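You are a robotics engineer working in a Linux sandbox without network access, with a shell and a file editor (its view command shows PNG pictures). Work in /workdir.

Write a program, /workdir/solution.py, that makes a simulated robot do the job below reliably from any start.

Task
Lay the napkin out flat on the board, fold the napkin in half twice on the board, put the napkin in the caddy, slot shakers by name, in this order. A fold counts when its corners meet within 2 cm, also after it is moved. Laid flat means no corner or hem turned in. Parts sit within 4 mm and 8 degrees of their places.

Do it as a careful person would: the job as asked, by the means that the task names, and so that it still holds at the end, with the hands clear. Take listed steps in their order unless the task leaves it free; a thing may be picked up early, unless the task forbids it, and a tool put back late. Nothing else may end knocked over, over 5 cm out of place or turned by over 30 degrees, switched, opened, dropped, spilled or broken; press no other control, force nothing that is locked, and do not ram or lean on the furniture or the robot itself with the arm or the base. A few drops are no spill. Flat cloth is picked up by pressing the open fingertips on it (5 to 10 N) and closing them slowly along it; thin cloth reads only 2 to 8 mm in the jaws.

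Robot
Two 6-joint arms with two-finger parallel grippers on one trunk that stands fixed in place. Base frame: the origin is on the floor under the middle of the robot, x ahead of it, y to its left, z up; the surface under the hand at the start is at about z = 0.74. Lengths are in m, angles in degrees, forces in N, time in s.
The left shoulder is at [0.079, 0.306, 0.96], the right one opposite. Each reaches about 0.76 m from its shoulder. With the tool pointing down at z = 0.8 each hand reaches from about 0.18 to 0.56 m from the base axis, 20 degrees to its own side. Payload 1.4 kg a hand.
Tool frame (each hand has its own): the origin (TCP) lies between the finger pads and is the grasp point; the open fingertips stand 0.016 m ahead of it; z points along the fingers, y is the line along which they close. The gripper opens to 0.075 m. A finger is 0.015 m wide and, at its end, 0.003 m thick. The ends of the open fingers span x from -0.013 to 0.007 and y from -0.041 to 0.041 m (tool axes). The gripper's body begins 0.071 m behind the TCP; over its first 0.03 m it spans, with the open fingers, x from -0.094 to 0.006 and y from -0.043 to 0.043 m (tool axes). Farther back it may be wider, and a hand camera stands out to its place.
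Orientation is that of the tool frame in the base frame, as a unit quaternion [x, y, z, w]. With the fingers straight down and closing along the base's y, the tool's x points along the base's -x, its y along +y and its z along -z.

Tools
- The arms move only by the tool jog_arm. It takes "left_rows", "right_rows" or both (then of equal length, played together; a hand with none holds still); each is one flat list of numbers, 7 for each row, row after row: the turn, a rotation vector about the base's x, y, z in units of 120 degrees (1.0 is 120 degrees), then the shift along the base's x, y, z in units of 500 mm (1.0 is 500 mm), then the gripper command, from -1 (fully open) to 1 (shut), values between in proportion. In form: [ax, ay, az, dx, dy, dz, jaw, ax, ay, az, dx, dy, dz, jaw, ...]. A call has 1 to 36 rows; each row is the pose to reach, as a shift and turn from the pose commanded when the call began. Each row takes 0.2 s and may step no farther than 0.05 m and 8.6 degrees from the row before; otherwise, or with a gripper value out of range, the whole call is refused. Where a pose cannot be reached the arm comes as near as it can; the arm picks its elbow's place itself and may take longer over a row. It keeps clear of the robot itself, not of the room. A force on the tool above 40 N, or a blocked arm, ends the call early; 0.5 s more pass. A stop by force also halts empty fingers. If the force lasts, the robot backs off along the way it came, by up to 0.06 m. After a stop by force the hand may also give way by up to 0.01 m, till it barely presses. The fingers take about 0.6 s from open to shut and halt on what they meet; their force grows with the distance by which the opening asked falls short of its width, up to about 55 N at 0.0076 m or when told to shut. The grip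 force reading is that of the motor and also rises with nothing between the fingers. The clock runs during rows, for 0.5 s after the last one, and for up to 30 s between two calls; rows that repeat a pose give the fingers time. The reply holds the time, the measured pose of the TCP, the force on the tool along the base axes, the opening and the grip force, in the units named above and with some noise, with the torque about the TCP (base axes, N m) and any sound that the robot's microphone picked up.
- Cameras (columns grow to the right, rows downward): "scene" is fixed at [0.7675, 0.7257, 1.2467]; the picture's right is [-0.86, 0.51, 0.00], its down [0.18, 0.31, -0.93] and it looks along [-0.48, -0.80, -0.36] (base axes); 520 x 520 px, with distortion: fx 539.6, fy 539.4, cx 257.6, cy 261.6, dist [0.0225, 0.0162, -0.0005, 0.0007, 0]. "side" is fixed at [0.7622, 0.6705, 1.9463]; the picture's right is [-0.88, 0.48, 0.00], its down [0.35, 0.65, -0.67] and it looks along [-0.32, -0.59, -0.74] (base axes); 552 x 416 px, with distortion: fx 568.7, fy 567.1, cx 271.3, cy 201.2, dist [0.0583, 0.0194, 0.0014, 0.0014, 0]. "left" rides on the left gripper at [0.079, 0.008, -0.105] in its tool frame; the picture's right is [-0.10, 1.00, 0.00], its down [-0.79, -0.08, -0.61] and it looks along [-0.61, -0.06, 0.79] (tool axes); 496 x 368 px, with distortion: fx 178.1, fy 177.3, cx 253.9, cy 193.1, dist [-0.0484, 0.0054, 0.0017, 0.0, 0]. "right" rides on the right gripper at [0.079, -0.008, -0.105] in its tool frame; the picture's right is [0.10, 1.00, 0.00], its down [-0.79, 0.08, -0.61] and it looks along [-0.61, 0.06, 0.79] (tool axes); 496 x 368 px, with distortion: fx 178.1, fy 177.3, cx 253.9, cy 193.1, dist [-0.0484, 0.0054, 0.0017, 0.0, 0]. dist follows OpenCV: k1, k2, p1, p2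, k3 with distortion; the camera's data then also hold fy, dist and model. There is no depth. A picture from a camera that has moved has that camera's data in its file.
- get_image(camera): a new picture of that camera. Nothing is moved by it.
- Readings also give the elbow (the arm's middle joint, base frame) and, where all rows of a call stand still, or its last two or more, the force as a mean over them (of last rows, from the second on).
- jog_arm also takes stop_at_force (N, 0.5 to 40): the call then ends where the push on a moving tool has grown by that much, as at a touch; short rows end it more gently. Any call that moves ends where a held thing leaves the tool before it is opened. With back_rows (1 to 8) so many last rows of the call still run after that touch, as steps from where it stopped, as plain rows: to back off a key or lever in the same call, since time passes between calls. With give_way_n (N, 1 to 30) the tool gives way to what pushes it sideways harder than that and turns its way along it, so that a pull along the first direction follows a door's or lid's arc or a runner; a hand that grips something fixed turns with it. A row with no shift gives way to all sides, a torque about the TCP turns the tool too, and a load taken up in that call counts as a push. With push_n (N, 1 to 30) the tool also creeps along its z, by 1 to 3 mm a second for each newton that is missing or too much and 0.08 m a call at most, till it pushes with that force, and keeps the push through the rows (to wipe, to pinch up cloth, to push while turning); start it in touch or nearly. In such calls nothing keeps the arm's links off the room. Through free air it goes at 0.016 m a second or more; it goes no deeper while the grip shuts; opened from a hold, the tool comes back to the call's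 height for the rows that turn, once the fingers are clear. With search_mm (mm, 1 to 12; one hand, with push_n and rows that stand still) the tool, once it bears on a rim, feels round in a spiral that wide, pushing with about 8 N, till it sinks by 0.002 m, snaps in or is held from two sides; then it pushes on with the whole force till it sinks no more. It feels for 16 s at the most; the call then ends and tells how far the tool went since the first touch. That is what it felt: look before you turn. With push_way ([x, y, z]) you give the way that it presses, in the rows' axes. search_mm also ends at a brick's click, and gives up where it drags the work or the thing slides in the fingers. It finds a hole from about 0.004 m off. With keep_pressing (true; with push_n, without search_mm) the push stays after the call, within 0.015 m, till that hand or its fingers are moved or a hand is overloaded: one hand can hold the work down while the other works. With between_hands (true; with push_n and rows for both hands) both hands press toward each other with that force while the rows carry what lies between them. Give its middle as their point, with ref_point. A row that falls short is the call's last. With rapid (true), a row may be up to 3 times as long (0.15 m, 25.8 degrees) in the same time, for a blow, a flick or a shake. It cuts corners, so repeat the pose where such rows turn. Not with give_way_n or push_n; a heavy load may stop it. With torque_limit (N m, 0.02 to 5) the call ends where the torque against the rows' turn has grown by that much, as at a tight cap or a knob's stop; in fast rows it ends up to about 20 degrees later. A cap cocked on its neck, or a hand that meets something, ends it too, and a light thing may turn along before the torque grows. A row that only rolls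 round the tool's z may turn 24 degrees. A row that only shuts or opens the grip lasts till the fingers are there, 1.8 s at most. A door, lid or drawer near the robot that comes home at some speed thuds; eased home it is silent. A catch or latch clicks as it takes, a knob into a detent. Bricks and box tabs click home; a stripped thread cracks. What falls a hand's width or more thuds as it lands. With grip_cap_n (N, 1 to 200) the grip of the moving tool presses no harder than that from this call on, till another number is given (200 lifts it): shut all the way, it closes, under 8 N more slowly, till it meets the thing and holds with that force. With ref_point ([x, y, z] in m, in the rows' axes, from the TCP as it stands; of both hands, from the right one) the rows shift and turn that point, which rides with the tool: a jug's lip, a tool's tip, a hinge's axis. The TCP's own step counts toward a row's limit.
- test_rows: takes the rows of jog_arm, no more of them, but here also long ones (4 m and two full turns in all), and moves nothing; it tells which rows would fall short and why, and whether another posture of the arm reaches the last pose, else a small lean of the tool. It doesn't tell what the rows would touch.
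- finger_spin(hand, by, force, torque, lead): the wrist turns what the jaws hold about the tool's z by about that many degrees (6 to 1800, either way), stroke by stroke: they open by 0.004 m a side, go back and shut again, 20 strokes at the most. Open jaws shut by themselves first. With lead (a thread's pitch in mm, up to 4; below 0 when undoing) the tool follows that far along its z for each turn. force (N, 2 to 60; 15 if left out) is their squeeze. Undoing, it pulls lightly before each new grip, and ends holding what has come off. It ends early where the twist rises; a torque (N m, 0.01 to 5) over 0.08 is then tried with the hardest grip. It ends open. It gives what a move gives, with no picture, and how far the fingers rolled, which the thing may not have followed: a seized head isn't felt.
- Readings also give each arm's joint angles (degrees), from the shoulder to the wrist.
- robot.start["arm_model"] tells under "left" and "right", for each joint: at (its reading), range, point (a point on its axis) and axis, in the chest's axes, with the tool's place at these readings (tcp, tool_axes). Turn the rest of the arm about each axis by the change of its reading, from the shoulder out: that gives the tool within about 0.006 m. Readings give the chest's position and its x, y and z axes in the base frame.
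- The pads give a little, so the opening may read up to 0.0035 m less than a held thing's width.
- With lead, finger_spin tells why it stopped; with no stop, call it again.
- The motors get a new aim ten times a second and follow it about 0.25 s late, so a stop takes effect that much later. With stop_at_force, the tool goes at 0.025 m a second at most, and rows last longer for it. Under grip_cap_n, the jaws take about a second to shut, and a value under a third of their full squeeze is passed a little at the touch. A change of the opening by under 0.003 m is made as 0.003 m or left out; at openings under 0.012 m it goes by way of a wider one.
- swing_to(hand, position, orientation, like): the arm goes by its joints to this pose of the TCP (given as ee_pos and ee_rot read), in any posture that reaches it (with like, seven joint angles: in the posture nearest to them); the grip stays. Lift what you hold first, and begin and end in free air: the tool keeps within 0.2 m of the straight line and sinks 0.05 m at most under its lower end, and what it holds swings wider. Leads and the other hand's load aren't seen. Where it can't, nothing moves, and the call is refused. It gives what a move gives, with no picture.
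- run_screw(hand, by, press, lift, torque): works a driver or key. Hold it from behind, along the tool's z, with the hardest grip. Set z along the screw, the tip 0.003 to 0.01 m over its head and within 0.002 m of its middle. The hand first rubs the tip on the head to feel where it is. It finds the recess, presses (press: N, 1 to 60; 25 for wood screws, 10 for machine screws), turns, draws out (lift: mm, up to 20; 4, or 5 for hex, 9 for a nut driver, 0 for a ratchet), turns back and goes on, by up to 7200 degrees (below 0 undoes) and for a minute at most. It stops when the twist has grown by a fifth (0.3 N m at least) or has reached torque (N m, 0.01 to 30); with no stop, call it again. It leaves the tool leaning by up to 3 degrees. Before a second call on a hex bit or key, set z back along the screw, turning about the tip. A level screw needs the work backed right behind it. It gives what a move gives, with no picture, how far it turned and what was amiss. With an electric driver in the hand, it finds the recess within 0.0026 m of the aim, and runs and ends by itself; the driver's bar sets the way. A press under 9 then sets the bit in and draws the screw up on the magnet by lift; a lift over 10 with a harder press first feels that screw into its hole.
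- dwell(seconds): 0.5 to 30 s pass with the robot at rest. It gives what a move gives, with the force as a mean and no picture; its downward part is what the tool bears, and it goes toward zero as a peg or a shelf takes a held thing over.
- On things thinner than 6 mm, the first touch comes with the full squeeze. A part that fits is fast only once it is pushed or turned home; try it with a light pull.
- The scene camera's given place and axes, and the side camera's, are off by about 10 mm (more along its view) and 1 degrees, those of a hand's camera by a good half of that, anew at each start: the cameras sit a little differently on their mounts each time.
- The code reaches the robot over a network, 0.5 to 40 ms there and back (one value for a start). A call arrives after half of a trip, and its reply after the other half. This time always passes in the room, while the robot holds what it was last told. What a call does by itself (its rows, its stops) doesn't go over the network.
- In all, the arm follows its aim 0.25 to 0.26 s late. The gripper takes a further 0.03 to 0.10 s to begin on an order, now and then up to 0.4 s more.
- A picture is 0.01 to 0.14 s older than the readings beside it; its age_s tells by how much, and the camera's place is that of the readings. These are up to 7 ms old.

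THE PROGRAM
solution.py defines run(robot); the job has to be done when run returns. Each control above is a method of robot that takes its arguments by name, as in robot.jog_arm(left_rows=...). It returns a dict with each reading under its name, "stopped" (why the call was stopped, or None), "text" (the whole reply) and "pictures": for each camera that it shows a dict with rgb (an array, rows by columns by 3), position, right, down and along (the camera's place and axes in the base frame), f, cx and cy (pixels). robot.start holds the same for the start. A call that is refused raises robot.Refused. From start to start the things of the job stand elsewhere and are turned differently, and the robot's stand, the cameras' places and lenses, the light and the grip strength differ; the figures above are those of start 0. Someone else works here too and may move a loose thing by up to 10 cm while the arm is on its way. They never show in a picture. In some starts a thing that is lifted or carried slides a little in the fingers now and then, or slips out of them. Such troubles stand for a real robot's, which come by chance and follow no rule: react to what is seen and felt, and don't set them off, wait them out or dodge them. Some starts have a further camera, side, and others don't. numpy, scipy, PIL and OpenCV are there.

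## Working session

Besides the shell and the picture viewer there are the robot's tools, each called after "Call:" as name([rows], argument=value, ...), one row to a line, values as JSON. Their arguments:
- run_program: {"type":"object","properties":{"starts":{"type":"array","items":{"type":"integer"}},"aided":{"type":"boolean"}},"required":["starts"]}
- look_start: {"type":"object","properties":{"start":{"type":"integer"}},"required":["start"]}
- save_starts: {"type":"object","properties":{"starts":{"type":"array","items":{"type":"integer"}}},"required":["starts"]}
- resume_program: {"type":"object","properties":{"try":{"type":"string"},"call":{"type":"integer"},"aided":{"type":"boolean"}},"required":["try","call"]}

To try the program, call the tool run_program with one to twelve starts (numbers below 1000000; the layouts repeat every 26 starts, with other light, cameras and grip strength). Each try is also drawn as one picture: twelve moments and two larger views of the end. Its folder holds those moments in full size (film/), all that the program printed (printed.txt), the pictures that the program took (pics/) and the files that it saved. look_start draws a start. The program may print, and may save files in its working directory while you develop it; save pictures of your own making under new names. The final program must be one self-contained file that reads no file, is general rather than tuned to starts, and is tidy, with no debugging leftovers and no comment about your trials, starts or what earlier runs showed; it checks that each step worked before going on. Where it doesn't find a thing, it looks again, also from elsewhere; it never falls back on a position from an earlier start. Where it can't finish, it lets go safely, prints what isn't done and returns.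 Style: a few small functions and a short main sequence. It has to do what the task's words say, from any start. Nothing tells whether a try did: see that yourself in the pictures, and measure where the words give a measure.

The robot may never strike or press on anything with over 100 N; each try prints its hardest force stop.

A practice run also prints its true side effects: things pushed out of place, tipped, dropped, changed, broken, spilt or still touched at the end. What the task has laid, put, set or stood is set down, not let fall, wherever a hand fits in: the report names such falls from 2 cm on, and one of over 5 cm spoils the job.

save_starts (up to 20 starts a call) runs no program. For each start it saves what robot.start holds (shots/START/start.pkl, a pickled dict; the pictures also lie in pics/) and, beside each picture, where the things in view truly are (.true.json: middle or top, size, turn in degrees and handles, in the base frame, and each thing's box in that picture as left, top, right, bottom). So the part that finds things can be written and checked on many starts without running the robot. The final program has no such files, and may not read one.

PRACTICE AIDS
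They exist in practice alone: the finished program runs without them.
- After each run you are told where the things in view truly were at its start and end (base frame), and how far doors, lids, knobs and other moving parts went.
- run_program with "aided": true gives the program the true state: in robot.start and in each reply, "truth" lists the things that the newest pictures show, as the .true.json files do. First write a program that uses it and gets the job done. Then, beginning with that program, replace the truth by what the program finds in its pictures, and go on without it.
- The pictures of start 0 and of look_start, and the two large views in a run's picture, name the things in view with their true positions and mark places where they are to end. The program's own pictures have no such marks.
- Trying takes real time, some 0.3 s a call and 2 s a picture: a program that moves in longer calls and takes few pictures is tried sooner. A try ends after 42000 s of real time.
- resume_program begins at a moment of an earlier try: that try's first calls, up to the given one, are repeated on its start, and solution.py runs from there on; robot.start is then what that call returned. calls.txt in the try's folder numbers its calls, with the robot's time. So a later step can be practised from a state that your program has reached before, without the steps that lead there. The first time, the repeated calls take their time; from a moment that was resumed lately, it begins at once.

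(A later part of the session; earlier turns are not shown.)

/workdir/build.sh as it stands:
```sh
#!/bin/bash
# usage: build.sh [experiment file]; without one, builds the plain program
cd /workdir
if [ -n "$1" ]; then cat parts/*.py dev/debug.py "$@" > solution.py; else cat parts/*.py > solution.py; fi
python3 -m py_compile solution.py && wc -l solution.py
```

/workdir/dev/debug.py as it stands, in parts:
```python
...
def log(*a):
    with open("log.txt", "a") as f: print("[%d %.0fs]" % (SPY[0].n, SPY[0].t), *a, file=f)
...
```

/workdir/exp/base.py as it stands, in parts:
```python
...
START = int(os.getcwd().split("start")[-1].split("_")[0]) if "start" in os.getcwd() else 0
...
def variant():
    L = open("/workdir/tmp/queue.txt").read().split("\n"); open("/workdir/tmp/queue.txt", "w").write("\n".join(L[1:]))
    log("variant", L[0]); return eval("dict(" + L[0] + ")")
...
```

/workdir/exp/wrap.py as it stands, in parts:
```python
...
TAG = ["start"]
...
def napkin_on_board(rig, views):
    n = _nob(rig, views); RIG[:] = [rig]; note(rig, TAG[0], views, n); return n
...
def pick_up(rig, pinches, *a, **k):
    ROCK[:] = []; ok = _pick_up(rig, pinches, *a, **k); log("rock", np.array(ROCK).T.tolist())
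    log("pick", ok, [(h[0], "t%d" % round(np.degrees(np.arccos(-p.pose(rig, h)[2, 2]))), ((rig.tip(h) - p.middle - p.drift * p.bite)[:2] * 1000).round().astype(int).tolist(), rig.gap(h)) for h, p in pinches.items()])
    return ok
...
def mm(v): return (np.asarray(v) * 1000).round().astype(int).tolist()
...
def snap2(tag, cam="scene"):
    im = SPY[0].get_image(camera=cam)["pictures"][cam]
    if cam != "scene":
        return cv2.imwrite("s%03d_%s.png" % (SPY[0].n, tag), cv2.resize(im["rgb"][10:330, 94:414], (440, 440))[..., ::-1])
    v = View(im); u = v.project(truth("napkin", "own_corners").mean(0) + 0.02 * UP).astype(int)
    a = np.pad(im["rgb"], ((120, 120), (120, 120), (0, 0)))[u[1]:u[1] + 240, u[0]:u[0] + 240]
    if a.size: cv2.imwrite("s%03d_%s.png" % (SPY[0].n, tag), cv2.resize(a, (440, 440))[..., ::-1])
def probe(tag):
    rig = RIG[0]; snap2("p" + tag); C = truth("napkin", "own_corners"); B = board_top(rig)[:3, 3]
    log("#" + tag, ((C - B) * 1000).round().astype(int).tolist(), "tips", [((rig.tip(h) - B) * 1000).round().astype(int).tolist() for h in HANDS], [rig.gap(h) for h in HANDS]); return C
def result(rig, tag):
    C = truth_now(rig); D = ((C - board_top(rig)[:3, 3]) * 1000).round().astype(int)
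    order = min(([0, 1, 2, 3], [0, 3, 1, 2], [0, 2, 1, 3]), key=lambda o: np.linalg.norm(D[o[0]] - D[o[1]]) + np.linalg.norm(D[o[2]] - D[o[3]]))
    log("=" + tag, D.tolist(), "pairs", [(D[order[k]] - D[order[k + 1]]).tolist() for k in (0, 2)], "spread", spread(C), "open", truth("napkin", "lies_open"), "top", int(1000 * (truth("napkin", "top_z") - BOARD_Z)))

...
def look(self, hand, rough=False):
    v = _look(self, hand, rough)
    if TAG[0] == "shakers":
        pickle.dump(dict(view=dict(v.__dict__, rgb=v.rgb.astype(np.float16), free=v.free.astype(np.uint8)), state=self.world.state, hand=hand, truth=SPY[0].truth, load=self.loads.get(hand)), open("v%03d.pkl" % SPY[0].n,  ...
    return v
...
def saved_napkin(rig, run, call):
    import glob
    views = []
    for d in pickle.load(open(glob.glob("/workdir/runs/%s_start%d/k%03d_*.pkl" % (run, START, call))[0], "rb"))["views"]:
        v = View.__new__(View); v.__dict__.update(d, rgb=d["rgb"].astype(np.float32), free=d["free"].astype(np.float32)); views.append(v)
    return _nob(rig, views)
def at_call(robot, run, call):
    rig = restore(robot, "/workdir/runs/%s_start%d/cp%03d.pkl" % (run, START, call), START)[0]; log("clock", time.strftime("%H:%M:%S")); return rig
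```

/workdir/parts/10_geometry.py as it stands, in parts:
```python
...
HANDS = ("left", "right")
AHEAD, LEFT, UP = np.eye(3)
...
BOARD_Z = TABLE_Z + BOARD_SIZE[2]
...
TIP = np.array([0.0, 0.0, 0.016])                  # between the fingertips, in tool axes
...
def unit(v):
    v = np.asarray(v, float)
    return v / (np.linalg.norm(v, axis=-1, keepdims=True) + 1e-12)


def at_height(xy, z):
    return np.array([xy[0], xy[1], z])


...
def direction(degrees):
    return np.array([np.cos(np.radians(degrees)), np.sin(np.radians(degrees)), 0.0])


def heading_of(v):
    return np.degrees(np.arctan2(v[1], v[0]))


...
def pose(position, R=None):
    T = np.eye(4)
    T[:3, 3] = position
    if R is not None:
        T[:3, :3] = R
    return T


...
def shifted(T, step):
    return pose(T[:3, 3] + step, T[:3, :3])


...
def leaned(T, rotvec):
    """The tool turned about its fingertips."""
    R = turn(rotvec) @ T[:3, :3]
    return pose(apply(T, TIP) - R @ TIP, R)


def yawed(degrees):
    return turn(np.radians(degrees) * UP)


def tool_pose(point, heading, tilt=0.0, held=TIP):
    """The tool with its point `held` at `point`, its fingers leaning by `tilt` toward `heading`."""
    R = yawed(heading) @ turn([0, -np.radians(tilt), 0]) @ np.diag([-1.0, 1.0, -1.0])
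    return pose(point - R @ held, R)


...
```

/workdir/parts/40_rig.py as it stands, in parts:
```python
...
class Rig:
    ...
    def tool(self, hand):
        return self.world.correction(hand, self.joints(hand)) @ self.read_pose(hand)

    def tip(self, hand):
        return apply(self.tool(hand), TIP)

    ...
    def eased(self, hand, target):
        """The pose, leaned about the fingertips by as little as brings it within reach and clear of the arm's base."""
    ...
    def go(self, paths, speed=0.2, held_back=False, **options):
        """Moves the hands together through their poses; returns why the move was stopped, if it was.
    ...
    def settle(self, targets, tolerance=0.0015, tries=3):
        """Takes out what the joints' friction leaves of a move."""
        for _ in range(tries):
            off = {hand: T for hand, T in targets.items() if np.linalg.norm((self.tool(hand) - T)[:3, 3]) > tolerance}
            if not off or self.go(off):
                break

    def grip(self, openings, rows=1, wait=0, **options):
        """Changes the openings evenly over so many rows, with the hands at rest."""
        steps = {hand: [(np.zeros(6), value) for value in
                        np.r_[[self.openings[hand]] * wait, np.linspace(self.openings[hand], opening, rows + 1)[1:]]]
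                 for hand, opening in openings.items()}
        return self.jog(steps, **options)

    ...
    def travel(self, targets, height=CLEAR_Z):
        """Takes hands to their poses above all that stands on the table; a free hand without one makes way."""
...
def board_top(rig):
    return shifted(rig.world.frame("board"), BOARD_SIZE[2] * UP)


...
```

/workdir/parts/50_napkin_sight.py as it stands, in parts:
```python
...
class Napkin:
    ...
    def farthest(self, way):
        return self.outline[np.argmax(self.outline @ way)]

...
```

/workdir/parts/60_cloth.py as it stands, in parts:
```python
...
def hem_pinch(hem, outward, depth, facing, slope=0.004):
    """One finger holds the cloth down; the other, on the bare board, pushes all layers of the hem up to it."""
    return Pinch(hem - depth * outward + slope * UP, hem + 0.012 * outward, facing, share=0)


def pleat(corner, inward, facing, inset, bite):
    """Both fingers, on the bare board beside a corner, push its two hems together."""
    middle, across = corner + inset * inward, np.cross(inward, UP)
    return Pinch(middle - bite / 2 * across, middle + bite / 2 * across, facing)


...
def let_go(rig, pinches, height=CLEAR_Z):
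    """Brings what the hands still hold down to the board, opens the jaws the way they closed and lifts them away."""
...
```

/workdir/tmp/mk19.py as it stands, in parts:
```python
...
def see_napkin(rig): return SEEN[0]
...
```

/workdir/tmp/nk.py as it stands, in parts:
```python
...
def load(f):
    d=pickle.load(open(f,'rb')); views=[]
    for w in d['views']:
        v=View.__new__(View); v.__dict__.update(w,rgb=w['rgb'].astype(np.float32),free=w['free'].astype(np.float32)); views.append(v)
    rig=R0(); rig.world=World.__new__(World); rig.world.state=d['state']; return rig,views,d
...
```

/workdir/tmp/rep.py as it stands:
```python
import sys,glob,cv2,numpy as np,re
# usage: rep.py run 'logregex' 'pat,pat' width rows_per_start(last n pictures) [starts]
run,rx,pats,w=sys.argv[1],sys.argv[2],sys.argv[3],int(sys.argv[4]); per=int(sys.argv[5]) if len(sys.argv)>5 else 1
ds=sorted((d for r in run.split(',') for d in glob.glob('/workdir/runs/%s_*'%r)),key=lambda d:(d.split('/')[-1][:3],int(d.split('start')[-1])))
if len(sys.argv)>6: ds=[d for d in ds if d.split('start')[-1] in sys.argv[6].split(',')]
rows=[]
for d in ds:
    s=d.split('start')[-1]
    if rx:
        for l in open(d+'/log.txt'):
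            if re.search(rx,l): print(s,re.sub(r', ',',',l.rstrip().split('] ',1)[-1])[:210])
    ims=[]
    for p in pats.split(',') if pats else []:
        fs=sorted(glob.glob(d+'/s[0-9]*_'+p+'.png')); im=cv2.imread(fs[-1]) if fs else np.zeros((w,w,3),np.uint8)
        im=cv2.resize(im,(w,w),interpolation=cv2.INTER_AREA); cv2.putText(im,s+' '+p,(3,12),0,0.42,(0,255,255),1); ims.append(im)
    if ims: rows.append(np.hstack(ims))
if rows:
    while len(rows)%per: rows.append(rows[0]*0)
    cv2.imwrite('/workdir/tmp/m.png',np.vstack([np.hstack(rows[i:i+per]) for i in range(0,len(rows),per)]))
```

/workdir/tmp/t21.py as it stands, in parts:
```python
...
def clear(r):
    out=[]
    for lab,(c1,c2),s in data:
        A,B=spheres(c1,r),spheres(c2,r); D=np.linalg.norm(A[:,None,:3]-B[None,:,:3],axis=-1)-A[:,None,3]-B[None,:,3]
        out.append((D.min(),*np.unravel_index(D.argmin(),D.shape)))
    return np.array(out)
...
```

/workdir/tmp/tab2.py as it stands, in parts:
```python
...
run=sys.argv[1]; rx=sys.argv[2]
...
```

View /workdir/tmp/m.png

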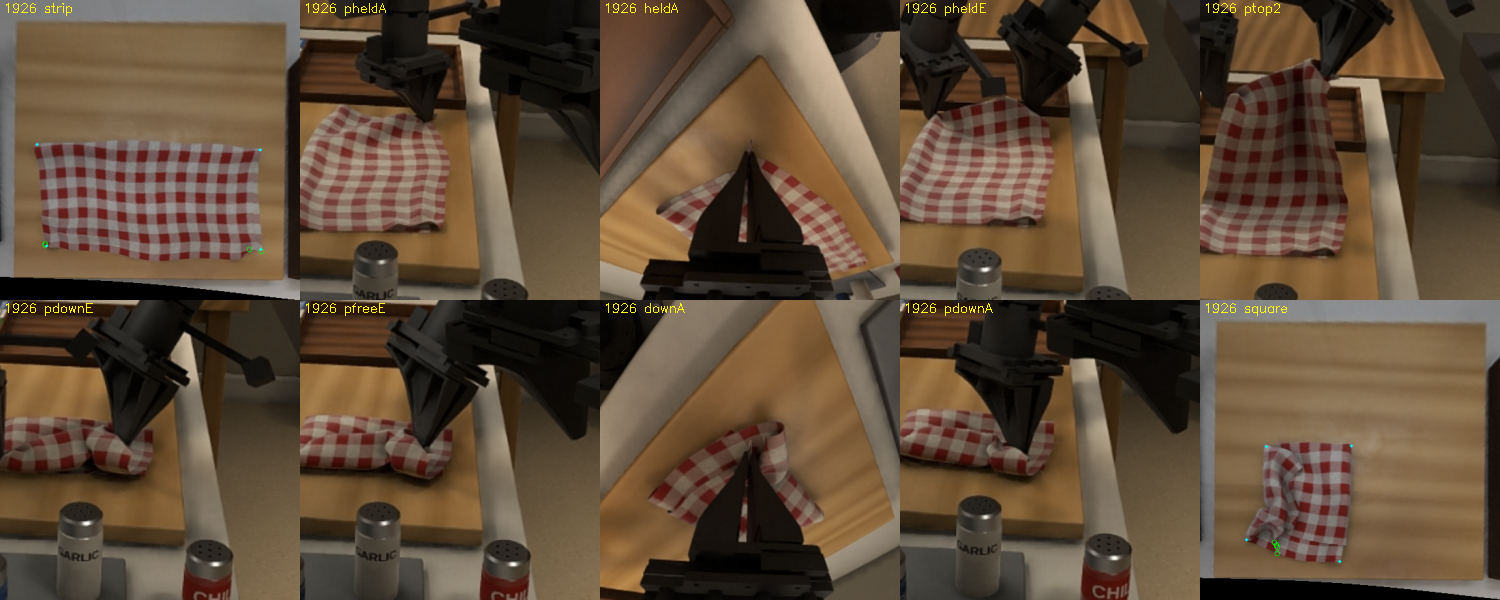

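```bash
cd /workdir; for d in runs/112_*; do echo "== $d"; grep -E 'HANG|LAND' $d/log.txt | cut -d' ' -f3- | tr '\n' ' '; echo; grep -E '#heldE' $d/log.txt | cut -c1-130; done; python3 - <<'E'
import json,glob
f=glob.glob('/workdir/shots/2/**/*scene*.true.json',recursive=True)[0]
for t in json.load(open(f)) if isinstance(json.load(open(f)),list) else json.load(open(f))['things']:
    if t['name']=='napkin': print(t)
E
```

```text
== runs/112_start2191
LAND [23, -5, 0] sep 100 HANG [15, -20, -5] LAND [20, -7, 0] sep 99 
[242 324s] #heldE [[-151, 76, 11], [117, 125, 1], [104, 122, 1], [-137, 65, 12]] tips [[-132, 58, 11], [-117, -26, 12]] [0.0026, 0
== runs/112_start2217
LAND [22, 33, 0] sep 91 HANG [9, 20, 4] LAND [16, 28, 0] sep 91 
[169 223s] #heldE [[-162, 24, 16], [126, 102, 1], [106, 117, 10], [-139, 28, 34]] tips [[-142, 14, 12], [-117, -61, 12]] [0.0026, 
== runs/112_start2243
LAND [19, 20, 6] sep 102 
[222 291s] #heldE [[-152, 46, 15], [122, 119, 1], [107, 123, 5], [-148, 44, 12]] tips [[-136, 32, 11], [-112, -45, 11]] [0.0022, 0
== runs/112_start2300
LAND [13, 4, 1] sep 115 HANG [2, -10, 1] LAND [13, 0, -2] sep 114 
[203 270s] #heldE [[-166, 133, 10], [126, 194, 1], [117, 201, 0], [-160, 125, 6]] tips [[-152, 116, 6], [-122, 19, 11]] [0.0022, 0
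== runs/112_start2326
LAND [8, 13, -1] sep 98 
[161 207s] #heldE [[-170, 134, 10], [119, 192, 1], [109, 201, 2], [-148, 113, 18]] tips [[-156, 111, 5], [-127, 26, 11]] [0.0024, 
== runs/112_start2327
LAND [21, 12, 8] sep 103 
[208 266s] #heldE [[-169, 125, 3], [97, 205, 1], [91, 208, -4], [-152, 119, 13]] tips [[-152, 115, 5], [-123, 22, 11]] [0.0028, 0.
== runs/112_start2352
LAND [19, -8, -1] sep 96 HANG [6, 8, 1] LAND [25, -3, -1] sep 95 
[220 290s] #heldE [[-164, 151, 11], [99, 205, 1], [93, 212, 2], [-153, 136, 12]] tips [[-152, 132, 5], [-130, 44, 11]] [0.0033, 0.
== runs/112_start2353
LAND [32, 38, 5] sep 106 HANG [8, 14, 12] LAND [27, 32, 5] sep 107 
[195 266s] #heldE [[-166, 143, 28], [126, 192, 1], [109, 201, 0], [-161, 136, 21]] tips [[-151, 126, 8], [-131, 38, 12]] [0.003, 0
== runs/112_start2379

== runs/112_start2966

== runs/112_start2992

== runs/112_start3018

{'name': 'napkin', 'centre': [0.481, 0.127, 0.775], 'corners': [[0.344, 0.114, 0.769], [0.418, -0.023, 0.787], [0.637, 0.095, 0.763], [0.554, 0.27, 0.763]], 'top_z': 0.816, 'own_corners': [[0.637, 0.095, 0.763], [0.554, 0.27, 0.763], [0.365, 0.101, 0.765], [0.424, -0.023, 0.763]], 'lies_open': 0.45, 'box': [236, 258, 389, 306]}
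```

```bash
cd /workdir; python3 tmp/rep.py 106 '' 'strip,pheldE,ptop2,plow,pdownE,pdownA,square' 215 1 1963,2108,2134,2186
```

```text
(no output)
```

View /workdir/tmp/m.png

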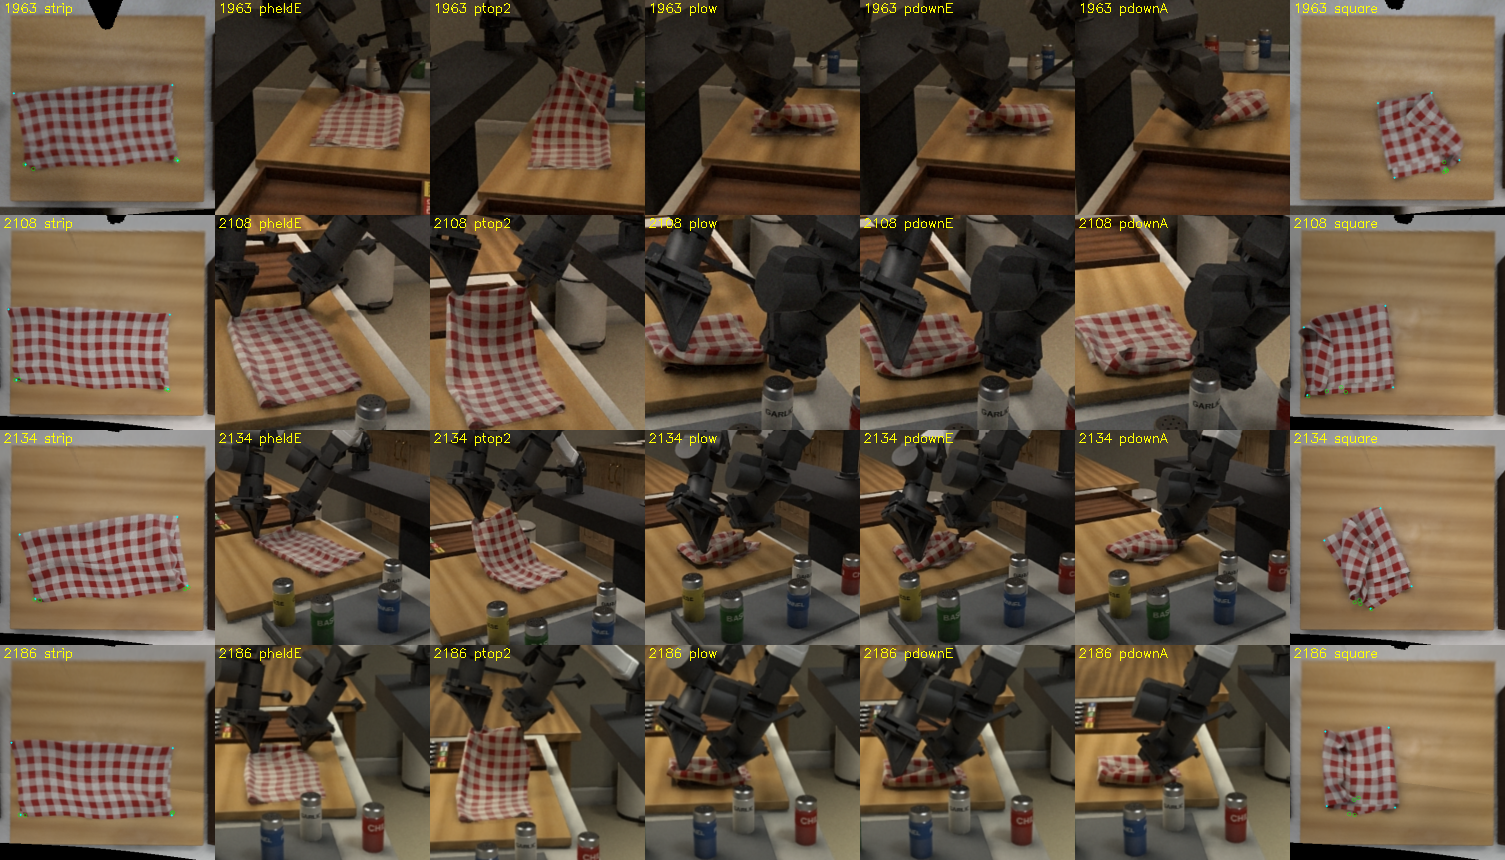

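```bash
cd /workdir; for d in runs/112_*; do echo $d $(ls $d | grep -E '^k.*_strip' ) $(grep '=strip' $d/log.txt | cut -c1-170); done; cat tmp/tab2.py | head -30; tail -3 runs/112_start3018/calls.txt; grep -n -E '^ *(9[0-9]|10[0-9]) ' runs/112_start3018/calls.txt | cut -c1-100 | head
```

```text
runs/112_start2191 k152_strip.pkl k177_turn_strip.pkl k194_turn_strip.pkl k209_turn_strip.pkl [153 213s] =strip [[-82, -178, 1], [-91, 139, 1], [-93, 128, 1], [-77, -168, 2]] pairs [[-5, -10, -1], [2, 11, 0]] spread 317 open 0.51 top 14
runs/112_start2217 k099_strip.pkl k124_turn_strip.pkl k139_turn_strip.pkl [100 134s] =strip [[-39, -197, 1], [-71, 118, 1], [-77, 105, 13], [-29, -188, 18]] pairs [[-10, -9, -17], [6, 13, -12]] spread 316 open 0.5 top 25
runs/112_start2243 k140_strip.pkl k162_turn_strip.pkl k179_turn_strip.pkl k192_turn_strip.pkl [141 195s] =strip [[-78, -156, 1], [-61, 156, 1], [-70, 142, 6], [-76, -151, 2]] pairs [[-2, -5, -1], [9, 14, -5]] spread 312 open 0.51 top 13
runs/112_start2300 k149_strip.pkl k171_turn_strip.pkl [150 204s] =strip [[-151, -162, 1], [-136, 155, 1], [-141, 150, 1], [-149, -155, 2]] pairs [[-2, -7, -1], [5, 5, 0]] spread 317 open 0.52 top 14
runs/112_start2326 k102_strip.pkl k130_turn_strip.pkl [103 138s] =strip [[-143, -170, 1], [-140, 144, 1], [-145, 144, 3], [-139, -163, 2]] pairs [[-4, -7, -1], [5, 0, -2]] spread 314 open 0.5 top 15
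runs/112_start2327 k146_strip.pkl k171_turn_strip.pkl [147 191s] =strip [[-115, -159, 1], [-106, 161, 1], [-113, 155, 1], [-116, -149, 1]] pairs [[1, -10, 0], [7, 6, 0]] spread 320 open 0.52 top 15
runs/112_start2352 k148_strip.pkl k174_turn_strip.pkl k188_turn_strip.pkl [149 203s] =strip [[-141, -162, 1], [-135, 156, 1], [-144, 151, 3], [-139, -153, 2]] pairs [[-2, -9, -1], [9, 5, -2]] spread 318 open 0.51 top 14
runs/112_start2353 k142_strip.pkl k161_turn_strip.pkl [143 187s] =strip [[-96, -169, 1], [-106, 150, 1], [-111, 138, 1], [-99, -162, 1]] pairs [[3, -7, 0], [5, 12, 0]] spread 318 open 0.51 top 14
runs/112_start2379
runs/112_start2966 k091_strip.pkl k118_turn_strip.pkl k130_turn_strip.pkl k142_turn_strip.pkl [92 136s] =strip [[-132, -160, 1], [-134, 153, 1], [-53, 191, 1], [-112, -104, 15]] pairs [[-20, -56, -14], [-81, -38, 0]] spread 360 open 0.53 top 19
runs/112_start2992 k095_strip.pkl k120_turn_strip.pkl k133_turn_strip.pkl k147_turn_strip.pkl [96 139s] =strip [[-134, -156, 1], [-113, 159, 1], [-111, 150, 7], [-131, -146, 2]] pairs [[-3, -10, -1], [-2, 9, -6]] spread 315 open 0.5 top 23
runs/112_start3018 k099_strip.pkl k124_turn_strip.pkl k146_turn_strip.pkl k161_turn_strip.pkl [100 145s] =strip [[-110, -172, 1], [-114, 144, 1], [-114, 135, 2], [-119, -166, 2]] pairs [[9, -6, -1], [0, 9, -1]] spread 316 open 0.48 top 22
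import sys,glob,re,numpy as np,ast
run=sys.argv[1]; rx=sys.argv[2]
for d in sorted(glob.glob('/workdir/runs/%s_*'%run),key=lambda d:int(d.split('start')[-1])):
    L=open(d+'/log.txt').read().split('\n'); s=d.split('start')[-1]
    V=[l.split(' V ')[1] for l in L if ' V ' in l]
    print(s,re.sub(r"[' ]","",V[0]) if V else '','gaps',' '.join('/'.join(re.findall(r'\], (0\.\d+)\)',l)) for l in L if '] pick' in l),'closed',[float(l.split()[-1]) for l in L if '] closed' in l]); out=[]
    for l in L:
        m=re.search(r'[=#](%s) (\[\[.*?\]\])'%rx,l)
        if m:
            t=m.group(1); C=np.array(ast.literal_eval(m.group(2))); f=lambda v:'(%s)'%','.join(map(str,v))
            if np.linalg.norm(C[0]-C[1])>170 and np.linalg.norm(C[3]-C[2])>170: out.append('%s R%s L%s'%(t,f(C[3]-C[0]),f(C[2]-C[1])))
            else: o=C[1]*[1,1,0]; out.append('%s 2%s 0%s 3%s z%d S%d'%(t,f(C[2]-o),f(C[0]-o),f(C[3]-o),C[1][2],max(np.linalg.norm(a-b) for a in C for b in C)))
    print('    '+' | '.join(out))
160 209.8 s jog_arm
161 209.8 s get_image
162 210.2 s get_image
90:90 133.4 s get_image
91:91 133.6 s get_image
92:92 135.9 s jog_arm
93:93 136.0 s get_image
94:94 138.6 s jog_arm
95:95 140.3 s jog_arm
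96:96 143.5 s jog_arm
97:97 143.6 s get_image
98:98 145.2 s jog_arm
99:99 145.3 s get_image
```

```bash
cd /workdir; cat > exp/r1.py <<'E'
def lean_toward(T, toward, angle):
    return leaned(T, np.cross(direction(toward), UP) * np.radians(angle))
def page_fold(rig, strip, V):
    s = V.get("s") or (1 if board_top(rig)[1, 3] >= 0 else -1)
    near, far = HANDS[::s]
    C = strip.corners
    A0, E0, A1, E1 = (C[2], C[3], C[1], C[0]) if s > 0 else (C[1], C[0], C[2], C[3])
    along = unit(A1 - A0 + E1 - E0); ahead = s * np.cross(along, UP); yaw = heading_of(ahead); inward = unit(along + ahead)
    pa = pleat(A0, inward, 45 * s, *V.get("A", (0.012, 0.045))); pa.drift = pa.drift + V.get("drift", 0) * inward
    pinches = {near: pa}
    if not pick_up(rig, pinches, 0.01): return let_go(rig, pinches)
    probe("heldA")
    a = at_height(rig.tip(near), BOARD_Z)
    def near_pose(point, turned=0, lean=30): return lean_toward(tool_pose(point, pa.heading + s * turned), yaw - 25 * s, lean)
    rig.go({near: near_pose(a + 0.01 * UP)}, 0.1)
    outward = unit(ahead - along)
    rig.travel({far: shifted(hem_pinch(E0, outward, 0.032, 45 * s).pose(rig, far), 0.07 * UP)})
    seen = napkin_on_board(rig, [rig.look(far)])
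    if seen and np.linalg.norm(seen.farthest(outward) - E0) < 0.045: E0 = seen.farthest(outward)
    pe = pinches[far] = hem_pinch(E0, outward, V.get("E", 0.03), 45 * s, 0.002)
    if not pick_up(rig, {far: pe}, 0.012): return let_go(rig, pinches)
    probe("heldE")
    span = (rig.tip(far) - a) * [1, 1, 0]; Re = rig.tool(far)[:3, :3]; log("span", mm([span @ ahead, span @ along]))
    def poses(point, t):
        R = yawed(s * t * V.get("eyaw", 0)) @ Re
        return {near: near_pose(point, t * V.get("yaw1", 0)), far: pose(point + span - R @ TIP, R)}
    def move(steps, speed=0.1):
        P = [poses(*step) for step in steps]
        return rig.go({hand: [p[hand] for p in P] for hand in HANDS}, speed)
    h = V.get("h", 0.125); top = a + h * UP - V.get("pull", 0) * along
    move([(a + 0.07 * UP, 0), (top, 0), (top + 0.05 * along, 0.2)]); probe("top2")
    def lower_corner(hands):
        seen = napkin_on_board(rig, [rig.look(hand) for hand in hands]); return seen.farthest(unit(along - ahead))
    A1 = lower_corner(HANDS)
    def target(): return A1 + V.get("in", 0.014) * unit(ahead - along)
    move([(target() - 0.145 * along + h * UP, 0.5), (target() - 0.09 * along + (h - 0.018) * UP, 0.8), (target() - 0.055 * along + 0.08 * UP, 1)]); probe("mid")
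    A2 = lower_corner([near]); log("lower", mm(A1 - board_top(rig)[:3, 3]), mm(A2 - A1))
    if np.linalg.norm(A2 - A1) < 0.03: A1 = A2
    move([(target() - 0.02 * along + 0.05 * UP, 1), (target() + 0.03 * UP, 1)], 0.07); probe("low")
    rig.go({far: shifted(poses(target() + 0.014 * UP, 1)[far], V.get("eout", 0.0) * along)}, 0.05); probe("downE")
    rig.grip({far: 0.03}, rows=4); rig.busy.discard(far); rig.travel({}); probe("freeE")
    y1, y2, zy = V.get("yaw1", 0), V.get("yaw", -90), V.get("zy", 0.03)
    rig.go({near: [near_pose(target() + zy * UP, y1 + (y2 - y1) * t, 30 * (1 - t)) for t in (0.33, 0.67, 1)]}, 0.08); probe("yawed")
    T = rig.eased(near, near_pose(target() + V.get("z", 0.012) * UP, y2, 0))
    rig.go({near: T}, 0.05); rig.settle({near: T}); probe("downA"); snap2("downA", near); log("lean", round(np.degrees(np.arccos(-T[2, 2]))))
    rig.grip({near: V.get("open", 0.02)}, rows=3); probe("opened")
    rig.go({near: shifted(T, -0.05 * T[:3, 2])}, 0.08); rig.busy.clear()
CALLS = {2191: 152, 2217: 99, 2243: 140, 2300: 149, 2326: 102, 2327: 146, 2352: 148, 2353: 142, 2992: 95, 3018: 99}
def experiment(robot):
    V = variant(); log("V", V)
    rig = at_call(robot, "112", CALLS[START]); n = saved_napkin(rig, "112", CALLS[START]); result(rig, "strip")
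    TAG[0] = "fold2"; page_fold(rig, n, V); TAG[0] = "square"; n = see_napkin(rig); result(rig, "square"); log("clock", time.strftime("%H:%M:%S"))
E
./build.sh exp/base.py exp/wrap.py exp/r1.py; printf 'drift=0\ndrift=0.4\ndrift=0.4,eyaw=45,yaw1=-45\n' > tmp/queue.txt
```

```text
1683 solution.py
```

Call:
resume_program(try="112_start3018", call=99, aided=true)

```text
start 3018: the program ran to its end; ended at 215 s after 57 calls; force stops 0; side effects: none; picture: runs/113_start3018/film.png
truly, at the start (base frame, m): napkin middle [0.481, 0.127, 0.775], its own corners [[0.637, 0.094, 0.763], [0.554, 0.27, 0.763], [0.365, 0.101, 0.765], [0.424, -0.023, 0.763]], 45% lying open; board top [0.515, 0.082, 0.762], turned -90.0 degrees; caddy top [0.453, -0.27, 0.746], turned -90.0 degrees; cheese shaker middle [0.625, 0.341, 0.788], turned 95.0 degrees; chili shaker middle [0.319, 0.401, 0.778], turned -155.0 degrees; basil shaker middle [0.598, 0.429, 0.788], turned 10.0 degrees; garlic shaker middle [0.419, 0.372, 0.788], turned -5.0 degrees; fennel shaker middle [0.486, 0.45, 0.788], turned 114.0 degrees; board middle [0.515, 0.082, 0.751], turned -90.0 degrees; shaker stand middle [0.518, 0.405, 0.753], turned -88.0 degrees; caddy middle [0.489, -0.27, 0.755], turned -90.0 degrees
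truly, at the end (base frame, m): napkin middle [0.451, 0.131, 0.769], its own corners [[0.368, 0.133, 0.775], [0.407, 0.181, 0.763], [0.373, 0.171, 0.763], [0.369, 0.13, 0.775]], 21% lying open; board top [0.515, 0.082, 0.762], turned -90.0 degrees; caddy top [0.453, -0.27, 0.746], turned -90.0 degrees; cheese shaker middle [0.625, 0.341, 0.788], turned 95.0 degrees; chili shaker middle [0.319, 0.401, 0.778], turned -155.0 degrees; basil shaker middle [0.598, 0.429, 0.788], turned 10.0 degrees; garlic shaker middle [0.419, 0.372, 0.788], turned -5.0 degrees; fennel shaker middle [0.486, 0.45, 0.788], turned 114.0 degrees; board middle [0.515, 0.082, 0.751], turned -90.0 degrees; shaker stand middle [0.518, 0.405, 0.753], turned -88.0 degrees; caddy middle [0.489, -0.27, 0.755], turned -90.0 degrees
```

Call:
resume_program(try="112_start3018", call=99, aided=true)

```text
start 3018: the program ran to its end; ended at 213 s after 55 calls; force stops 0; side effects: none; picture: runs/114_start3018/film.png
truly, at the start (base frame, m): napkin middle [0.481, 0.127, 0.775], its own corners [[0.637, 0.094, 0.763], [0.554, 0.27, 0.763], [0.365, 0.101, 0.765], [0.424, -0.023, 0.763]], 45% lying open; board top [0.515, 0.082, 0.762], turned -90.0 degrees; caddy top [0.453, -0.27, 0.746], turned -90.0 degrees; cheese shaker middle [0.625, 0.341, 0.788], turned 95.0 degrees; chili shaker middle [0.319, 0.401, 0.778], turned -155.0 degrees; basil shaker middle [0.598, 0.429, 0.788], turned 10.0 degrees; garlic shaker middle [0.419, 0.372, 0.788], turned -5.0 degrees; fennel shaker middle [0.486, 0.45, 0.788], turned 114.0 degrees; board middle [0.515, 0.082, 0.751], turned -90.0 degrees; shaker stand middle [0.518, 0.405, 0.753], turned -88.0 degrees; caddy middle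 [0.489, -0.27, 0.755], turned -90.0 degrees
truly, at the end (base frame, m): napkin middle [0.461, 0.134, 0.769], its own corners [[0.381, 0.168, 0.768], [0.413, 0.188, 0.763], [0.381, 0.177, 0.763], [0.375, 0.147, 0.784]], 22% lying open; board top [0.515, 0.082, 0.762], turned -90.0 degrees; caddy top [0.453, -0.27, 0.746], turned -90.0 degrees; cheese shaker middle [0.625, 0.341, 0.788], turned 95.0 degrees; chili shaker middle [0.319, 0.401, 0.778], turned -155.0 degrees; basil shaker middle [0.598, 0.429, 0.788], turned 10.0 degrees; garlic shaker middle [0.419, 0.372, 0.788], turned -5.0 degrees; fennel shaker middle [0.486, 0.45, 0.788], turned 114.0 degrees; board middle [0.515, 0.082, 0.751], turned -90.0 degrees; shaker stand middle [0.518, 0.405, 0.753], turned -88.0 degrees; caddy middle [0.489, -0.27, 0.755], turned -90.0 degrees
```

```bash
cd /workdir; cat > tmp/t3.sh <<'E'
#!/bin/bash
# usage: t3.sh 'regex' run...
rx=$1; shift
for r in "$@"; do python3 /workdir/tmp/tab2.py $r "$rx"; done
E
chmod +x tmp/t3.sh; tmp/t3.sh 'strip|heldA|heldE|top2|low|freeE|yawed|downA|opened|square' 113 114; grep -E 'clock|lower|span|#' runs/113*/log.txt | cut -c1-170; python3 tmp/rep.py 113,114 '' 'pheldA,pheldE,ptop2,pmid,pfreeE,pdownA,square' 215 1
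```

```text
3018 {drift:0} gaps 0.0023 0.0026 closed []
    strip R(-9,6,1) L(0,-9,1) | heldA R(1,0,-1) L(-30,-19,1) | heldE R(1,1,0) L(-31,-19,1) | top2 R(1,1,1) L(-32,-17,1) | low 2(-34,-11,1) 0(-28,-28,36) 3(-27,-28,37) z1 S53 | freeE 2(-33,-11,1) 0(-27,-28,36) 3(-27,-28,36) z1 S52 | yawed 2(-33,-11,2) 0(-30,-12,32) 3(-30,-13,32) z1 S45 | downA 2(-34,-11,1) 0(-29,-14,17) 3(-29,-15,17) z1 S36 | opened 2(-34,-10,1) 0(-27,-19,17) 3(-32,-28,20) z1 S46 | square 2(-34,-10,1) 0(-40,-48,13) 3(-39,-51,13) z1 S65
3018 {drift:0.4} gaps 0.0021 0.0018 closed []
    strip R(-9,6,1) L(0,-9,1) | heldA R(5,5,11) L(-29,-16,1) | heldE R(0,7,10) L(-29,-17,1) | top2 R(0,7,10) L(-30,-15,1) | low 2(-31,-14,2) 0(-24,-35,34) 3(-24,-27,44) z1 S56 | freeE 2(-31,-14,2) 0(-25,-34,33) 3(-25,-27,43) z1 S55 | yawed 2(-31,-14,2) 0(-30,-11,32) 3(-24,-16,41) z1 S49 | downA 2(-30,-13,1) 0(-30,-11,17) 3(-24,-16,26) z1 S38 | opened 2(-31,-11,1) 0(-28,-18,8) 3(-30,-32,28) z1 S51 | square 2(-32,-11,1) 0(-32,-20,6) 3(-38,-41,22) z1 S59
[0 0s] clock 08:54:40
[10 158s] #heldA [[-114, -167, 9], [-116, 136, 1], [-146, 117, 2], [-113, -167, 8]] tips [[-106, -161, 6], [-238, -594, 206]] [0.0023, 0.0452]
[27 180s] #heldE [[-111, -168, 7], [-114, 132, 1], [-145, 113, 2], [-110, -167, 7]] tips [[-102, -162, 6], [5, -152, 5]] [0.0023, 0.0026]
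[27 180s] span [112, 9]
[29 182s] #top2 [[-124, -114, 114], [-112, 93, 1], [-144, 76, 2], [-123, -113, 115]] tips [[-114, -106, 113], [-8, -100, 115]] [0.0023, 0.0026]
[33 185s] #mid [[-138, 4, 84], [-112, 97, 1], [-145, 85, 2], [-137, 4, 84]] tips [[-130, 11, 82], [-21, 19, 79]] [0.0023, 0.0026]
[34 185s] lower [-143, 76, 0] [-1, 8, 0]
[36 188s] #low [[-139, 69, 36], [-111, 97, 1], [-145, 86, 1], [-138, 69, 37]] tips [[-133, 75, 35], [-22, 86, 38]] [0.0023, 0.0026]
[38 189s] #downE [[-139, 69, 36], [-112, 97, 1], [-145, 86, 1], [-138, 69, 37]] tips [[-133, 75, 35], [-25, 86, 12]] [0.0023, 0.0026]
[42 196s] #freeE [[-139, 69, 36], [-112, 97, 1], [-145, 86, 1], [-139, 69, 36]] tips [[-133, 75, 35], [-238, -595, 216]] [0.0023, 0.0304]
[44 200s] #yawed [[-142, 85, 32], [-112, 97, 1], [-145, 86, 2], [-142, 84, 32]] tips [[-138, 76, 27], [-238, -596, 216]] [0.0023, 0.0304]
[47 202s] #downA [[-139, 83, 17], [-110, 97, 1], [-144, 86, 1], [-139, 82, 17]] tips [[-134, 75, 12], [-238, -596, 216]] [0.0023, 0.0304]
[50 208s] #opened [[-133, 81, 17], [-106, 100, 1], [-140, 90, 1], [-138, 72, 20]] tips [[-132, 73, 11], [-237, -596, 216]] [0.0198, 0.0304]
[57 215s] clock 09:10:11
```

View /workdir/tmp/m.png

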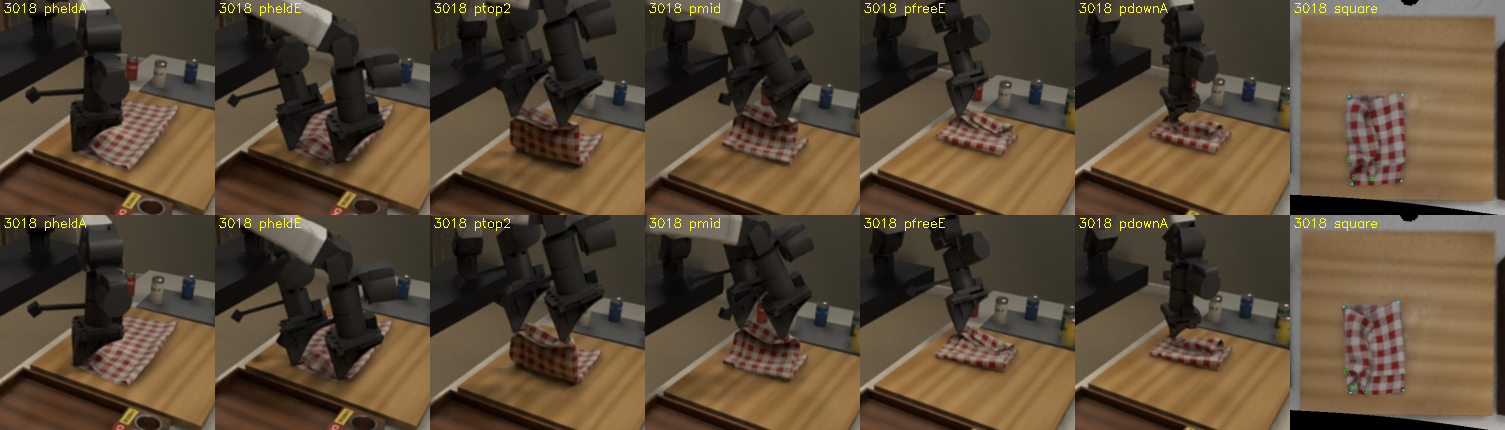

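```bash
cd /workdir; ls runs/110_start2196/*.png | xargs -n1 basename | tail -12 | tr '\n' ' '; grep -n -A32 'def page_fold\|def second_fold\|def flip' exp/p17.py exp/p16.py | head -0; grep -l 'brush' exp/*.py; for s in 2035 2087 2196 2223 2758; do grep -E '#(low|down|opened|brushed|placed)|=square' runs/110_start$s/log.txt | tail -4 | cut -c1-165; done; for r in 105 106 112; do for d in runs/${r}_*; do echo -n "$(basename $d) $(grep '@strip' $d/log.txt | head -1 | sed 's/.*A0/A0/' | cut -c1-24) $(grep '=strip' $d/log.txt | sed 's/.*top/top/') | "; done; echo; done
```

```text
s218_pheldE.png s220_ptop2.png s222_fold2.png s225_pmid2.png s227_fold2.png s231_plow2.png s232_low2.png s234_pbrushed.png s239_square.png s242_near1.png s254_fixed.png s257_near2.png exp/p17.py
[89 124s] #placed [[-69, -181, 1], [-81, 135, 1], [-53, 126, 28], [-62, -161, 28]] tips [[-57, 130, 13], [-63, -165, 11]] [0.0016, 0.0016]
[166 219s] #low2 [[55, 115, 6], [18, 165, 1], [10, 167, 9], [118, 116, 30]] tips [[98, 86, 31], [40, -4, 35]] [0.0016, 0.0024]
[169 222s] #brushed [[38, 65, 5], [-3, 131, 1], [-13, 128, 10], [134, 106, 13]] tips [[210, 64, 16], [94, -80, 5]] [0.05, 0.0496]
[176 232s] =square [[41, 57, 3], [-6, 123, 1], [-15, 120, 9], [132, 103, 13]] pairs [[-91, -46, -10], [9, 3, -8]] spread 148 open 0.32 top 29
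[88 124s] #placed [[-26, -201, 1], [-66, 113, 1], [-40, 108, 27], [-25, -177, 8]] tips [[-42, 111, 11], [-25, -178, 11]] [0.0018, 0.0018]
[172 240s] #low2 [[30, 151, 41], [67, 132, 1], [58, 139, 2], [34, 111, 45]] tips [[28, 136, 40], [39, 21, 41]] [0.003, 0.0027]
[175 243s] #brushed [[39, 97, 2], [80, 124, 1], [68, 127, 1], [72, 85, 7]] tips [[134, 178, 10], [156, -3, 10]] [0.0453, 0.0447]
[182 252s] =square [[39, 97, 3], [80, 124, 1], [68, 127, 1], [71, 85, 7]] pairs [[-32, 12, -4], [12, -3, 0]] spread 49 open 0.2 top 43
[139 194s] #placed [[-150, -169, 1], [-147, 148, 1], [-124, 137, 10], [-143, -154, 13]] tips [[-125, 140, 13], [-142, -154, 11]] [0.0017, 0.0014]
[231 314s] #low2 [[99, 105, 99], [41, 140, 1], [50, 141, 1], [102, 87, 114]] tips [[102, 95, 103], [129, -32, 91]] [0.0017, 0.0017]
[234 317s] #brushed [[120, 95, 14], [41, 140, 1], [50, 139, 1], [137, 77, 12]] tips [[96, 99, 83], [137, -42, 87]] [0.0496, 0.0502]
[240 324s] =square [[120, 96, 14], [41, 141, 1], [50, 139, 1], [137, 77, 12]] pairs [[-17, 19, 2], [-9, 2, 0]] spread 115 open 0.26 top 46
[143 187s] #placed [[-106, -150, 1], [-87, 166, 1], [-61, 152, 18], [-103, -137, 11]] tips [[-64, 157, 11], [-100, -135, 11]] [0.0014, 0.0022]
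[188 245s] #low2 [[27, 128, 5], [104, 180, 1], [84, 186, 1], [67, 171, 19]] tips [[75, 167, 18], [111, 56, 18]] [0.0018, 0.0029]
[192 248s] #brushed [[88, 112, 4], [141, 185, 1], [121, 186, 1], [91, 146, 3]] tips [[148, 201, 6], [190, 74, 12]] [0.0126, 0.013]
[199 258s] =square [[60, -2, 26], [57, 104, 1], [40, 115, 1], [109, 41, 39]] pairs [[-49, -43, -13], [17, -11, 0]] spread 120 open 0.2 top 157
[96 136s] #placed [[-144, -184, 1], [-156, 133, 1], [-131, 124, 10], [-139, -169, 28]] tips [[-134, 129, 11], [-134, -169, 12]] [0.0017, 0.002]
[208 276s] #low2 [[64, -41, 19], [-20, 113, 1], [-22, 109, 3], [63, -43, 26]] tips [[106, 94, 13], [65, -41, 21]] [0.0, 0.002]
[212 280s] #brushed [[135, -66, 21], [29, 84, 1], [28, 79, 3], [131, -66, 25]] tips [[184, 70, 14], [143, -65, 13]] [0.013, 0.0128]
[219 288s] =square [[129, -60, 29], [30, 82, 1], [29, 77, 3], [108, -63, 13]] pairs [[21, 3, 16], [1, 5, -2]] spread 175 open 0.33 top 53
105_start1900 A0.50 [145 311 153 329]  top 14 | 105_start1905 A0.50 [146 315 152 325]  top 20 | 105_start1908   | 105_start1911 A0.49 [145 309 154 329]  top 15 | 105_start1926 A0.52 [150 315 145 328]  top 13 | 105_start1934 A0.58 [174 314 180 349]  top 15 | 105_start1937 A0.51 [145 323 144 330]  top 13 | 105_start1952 A0.50 [146 312 155 327]  top 14 | 105_start1978   | 105_start2004 A0.48 [144 316 141 328]  top 18 | 105_start2030 A0.52 [152 312 151 326]  top 24 | 105_start2056   | 
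106_start1931 A0.50 [145 307 149 326]  top 14 | 106_start1960   | 106_start1962 A0.50 [145 312 153 325]  top 13 | 106_start1963 A0.49 [147 312 155 325]  top 14 | 106_start2082 A0.50 [141 308 152 328]  top 14 | 106_start2108 A0.50 [146 311 153 330]  top 15 | 106_start2134 A0.49 [136 313 142 325]  top 21 | 106_start2160 A0.49 [132 305 150 327]  top 21 | 106_start2186 A0.48 [149 310 138 331]  top 17 | 106_start2212 A0.50 [149 314 155 328]  top 15 | 106_start2238 A0.51 [158 306 145 324]  top 13 | 106_start2264 A0.49 [141 316 151 329]  top 16 | 
112_start2191 A0.50 [152 312 157 325]  top 14 | 112_start2217 A0.49 [144 311 139 317]  top 25 | 112_start2243 A0.50 [147 308 158 326]  top 13 | 112_start2300 A0.50 [152 316 151 328]  top 14 | 112_start2326 A0.50 [151 310 152 327]  top 15 | 112_start2327 A0.50 [154 312 148 329]  top 15 | 112_start2352 A0.50 [157 312 155 328]  top 14 | 112_start2353 A0.50 [145 315 148 327]  top 14 | 112_start2379   | 112_start2966 A0.52 [194 310 128 335]  top 19 | 112_start2992 A0.49 [152 312 143 328]  top 23 | 112_start3018 A0.48 [138 307 151 328]  top 22 | 
```

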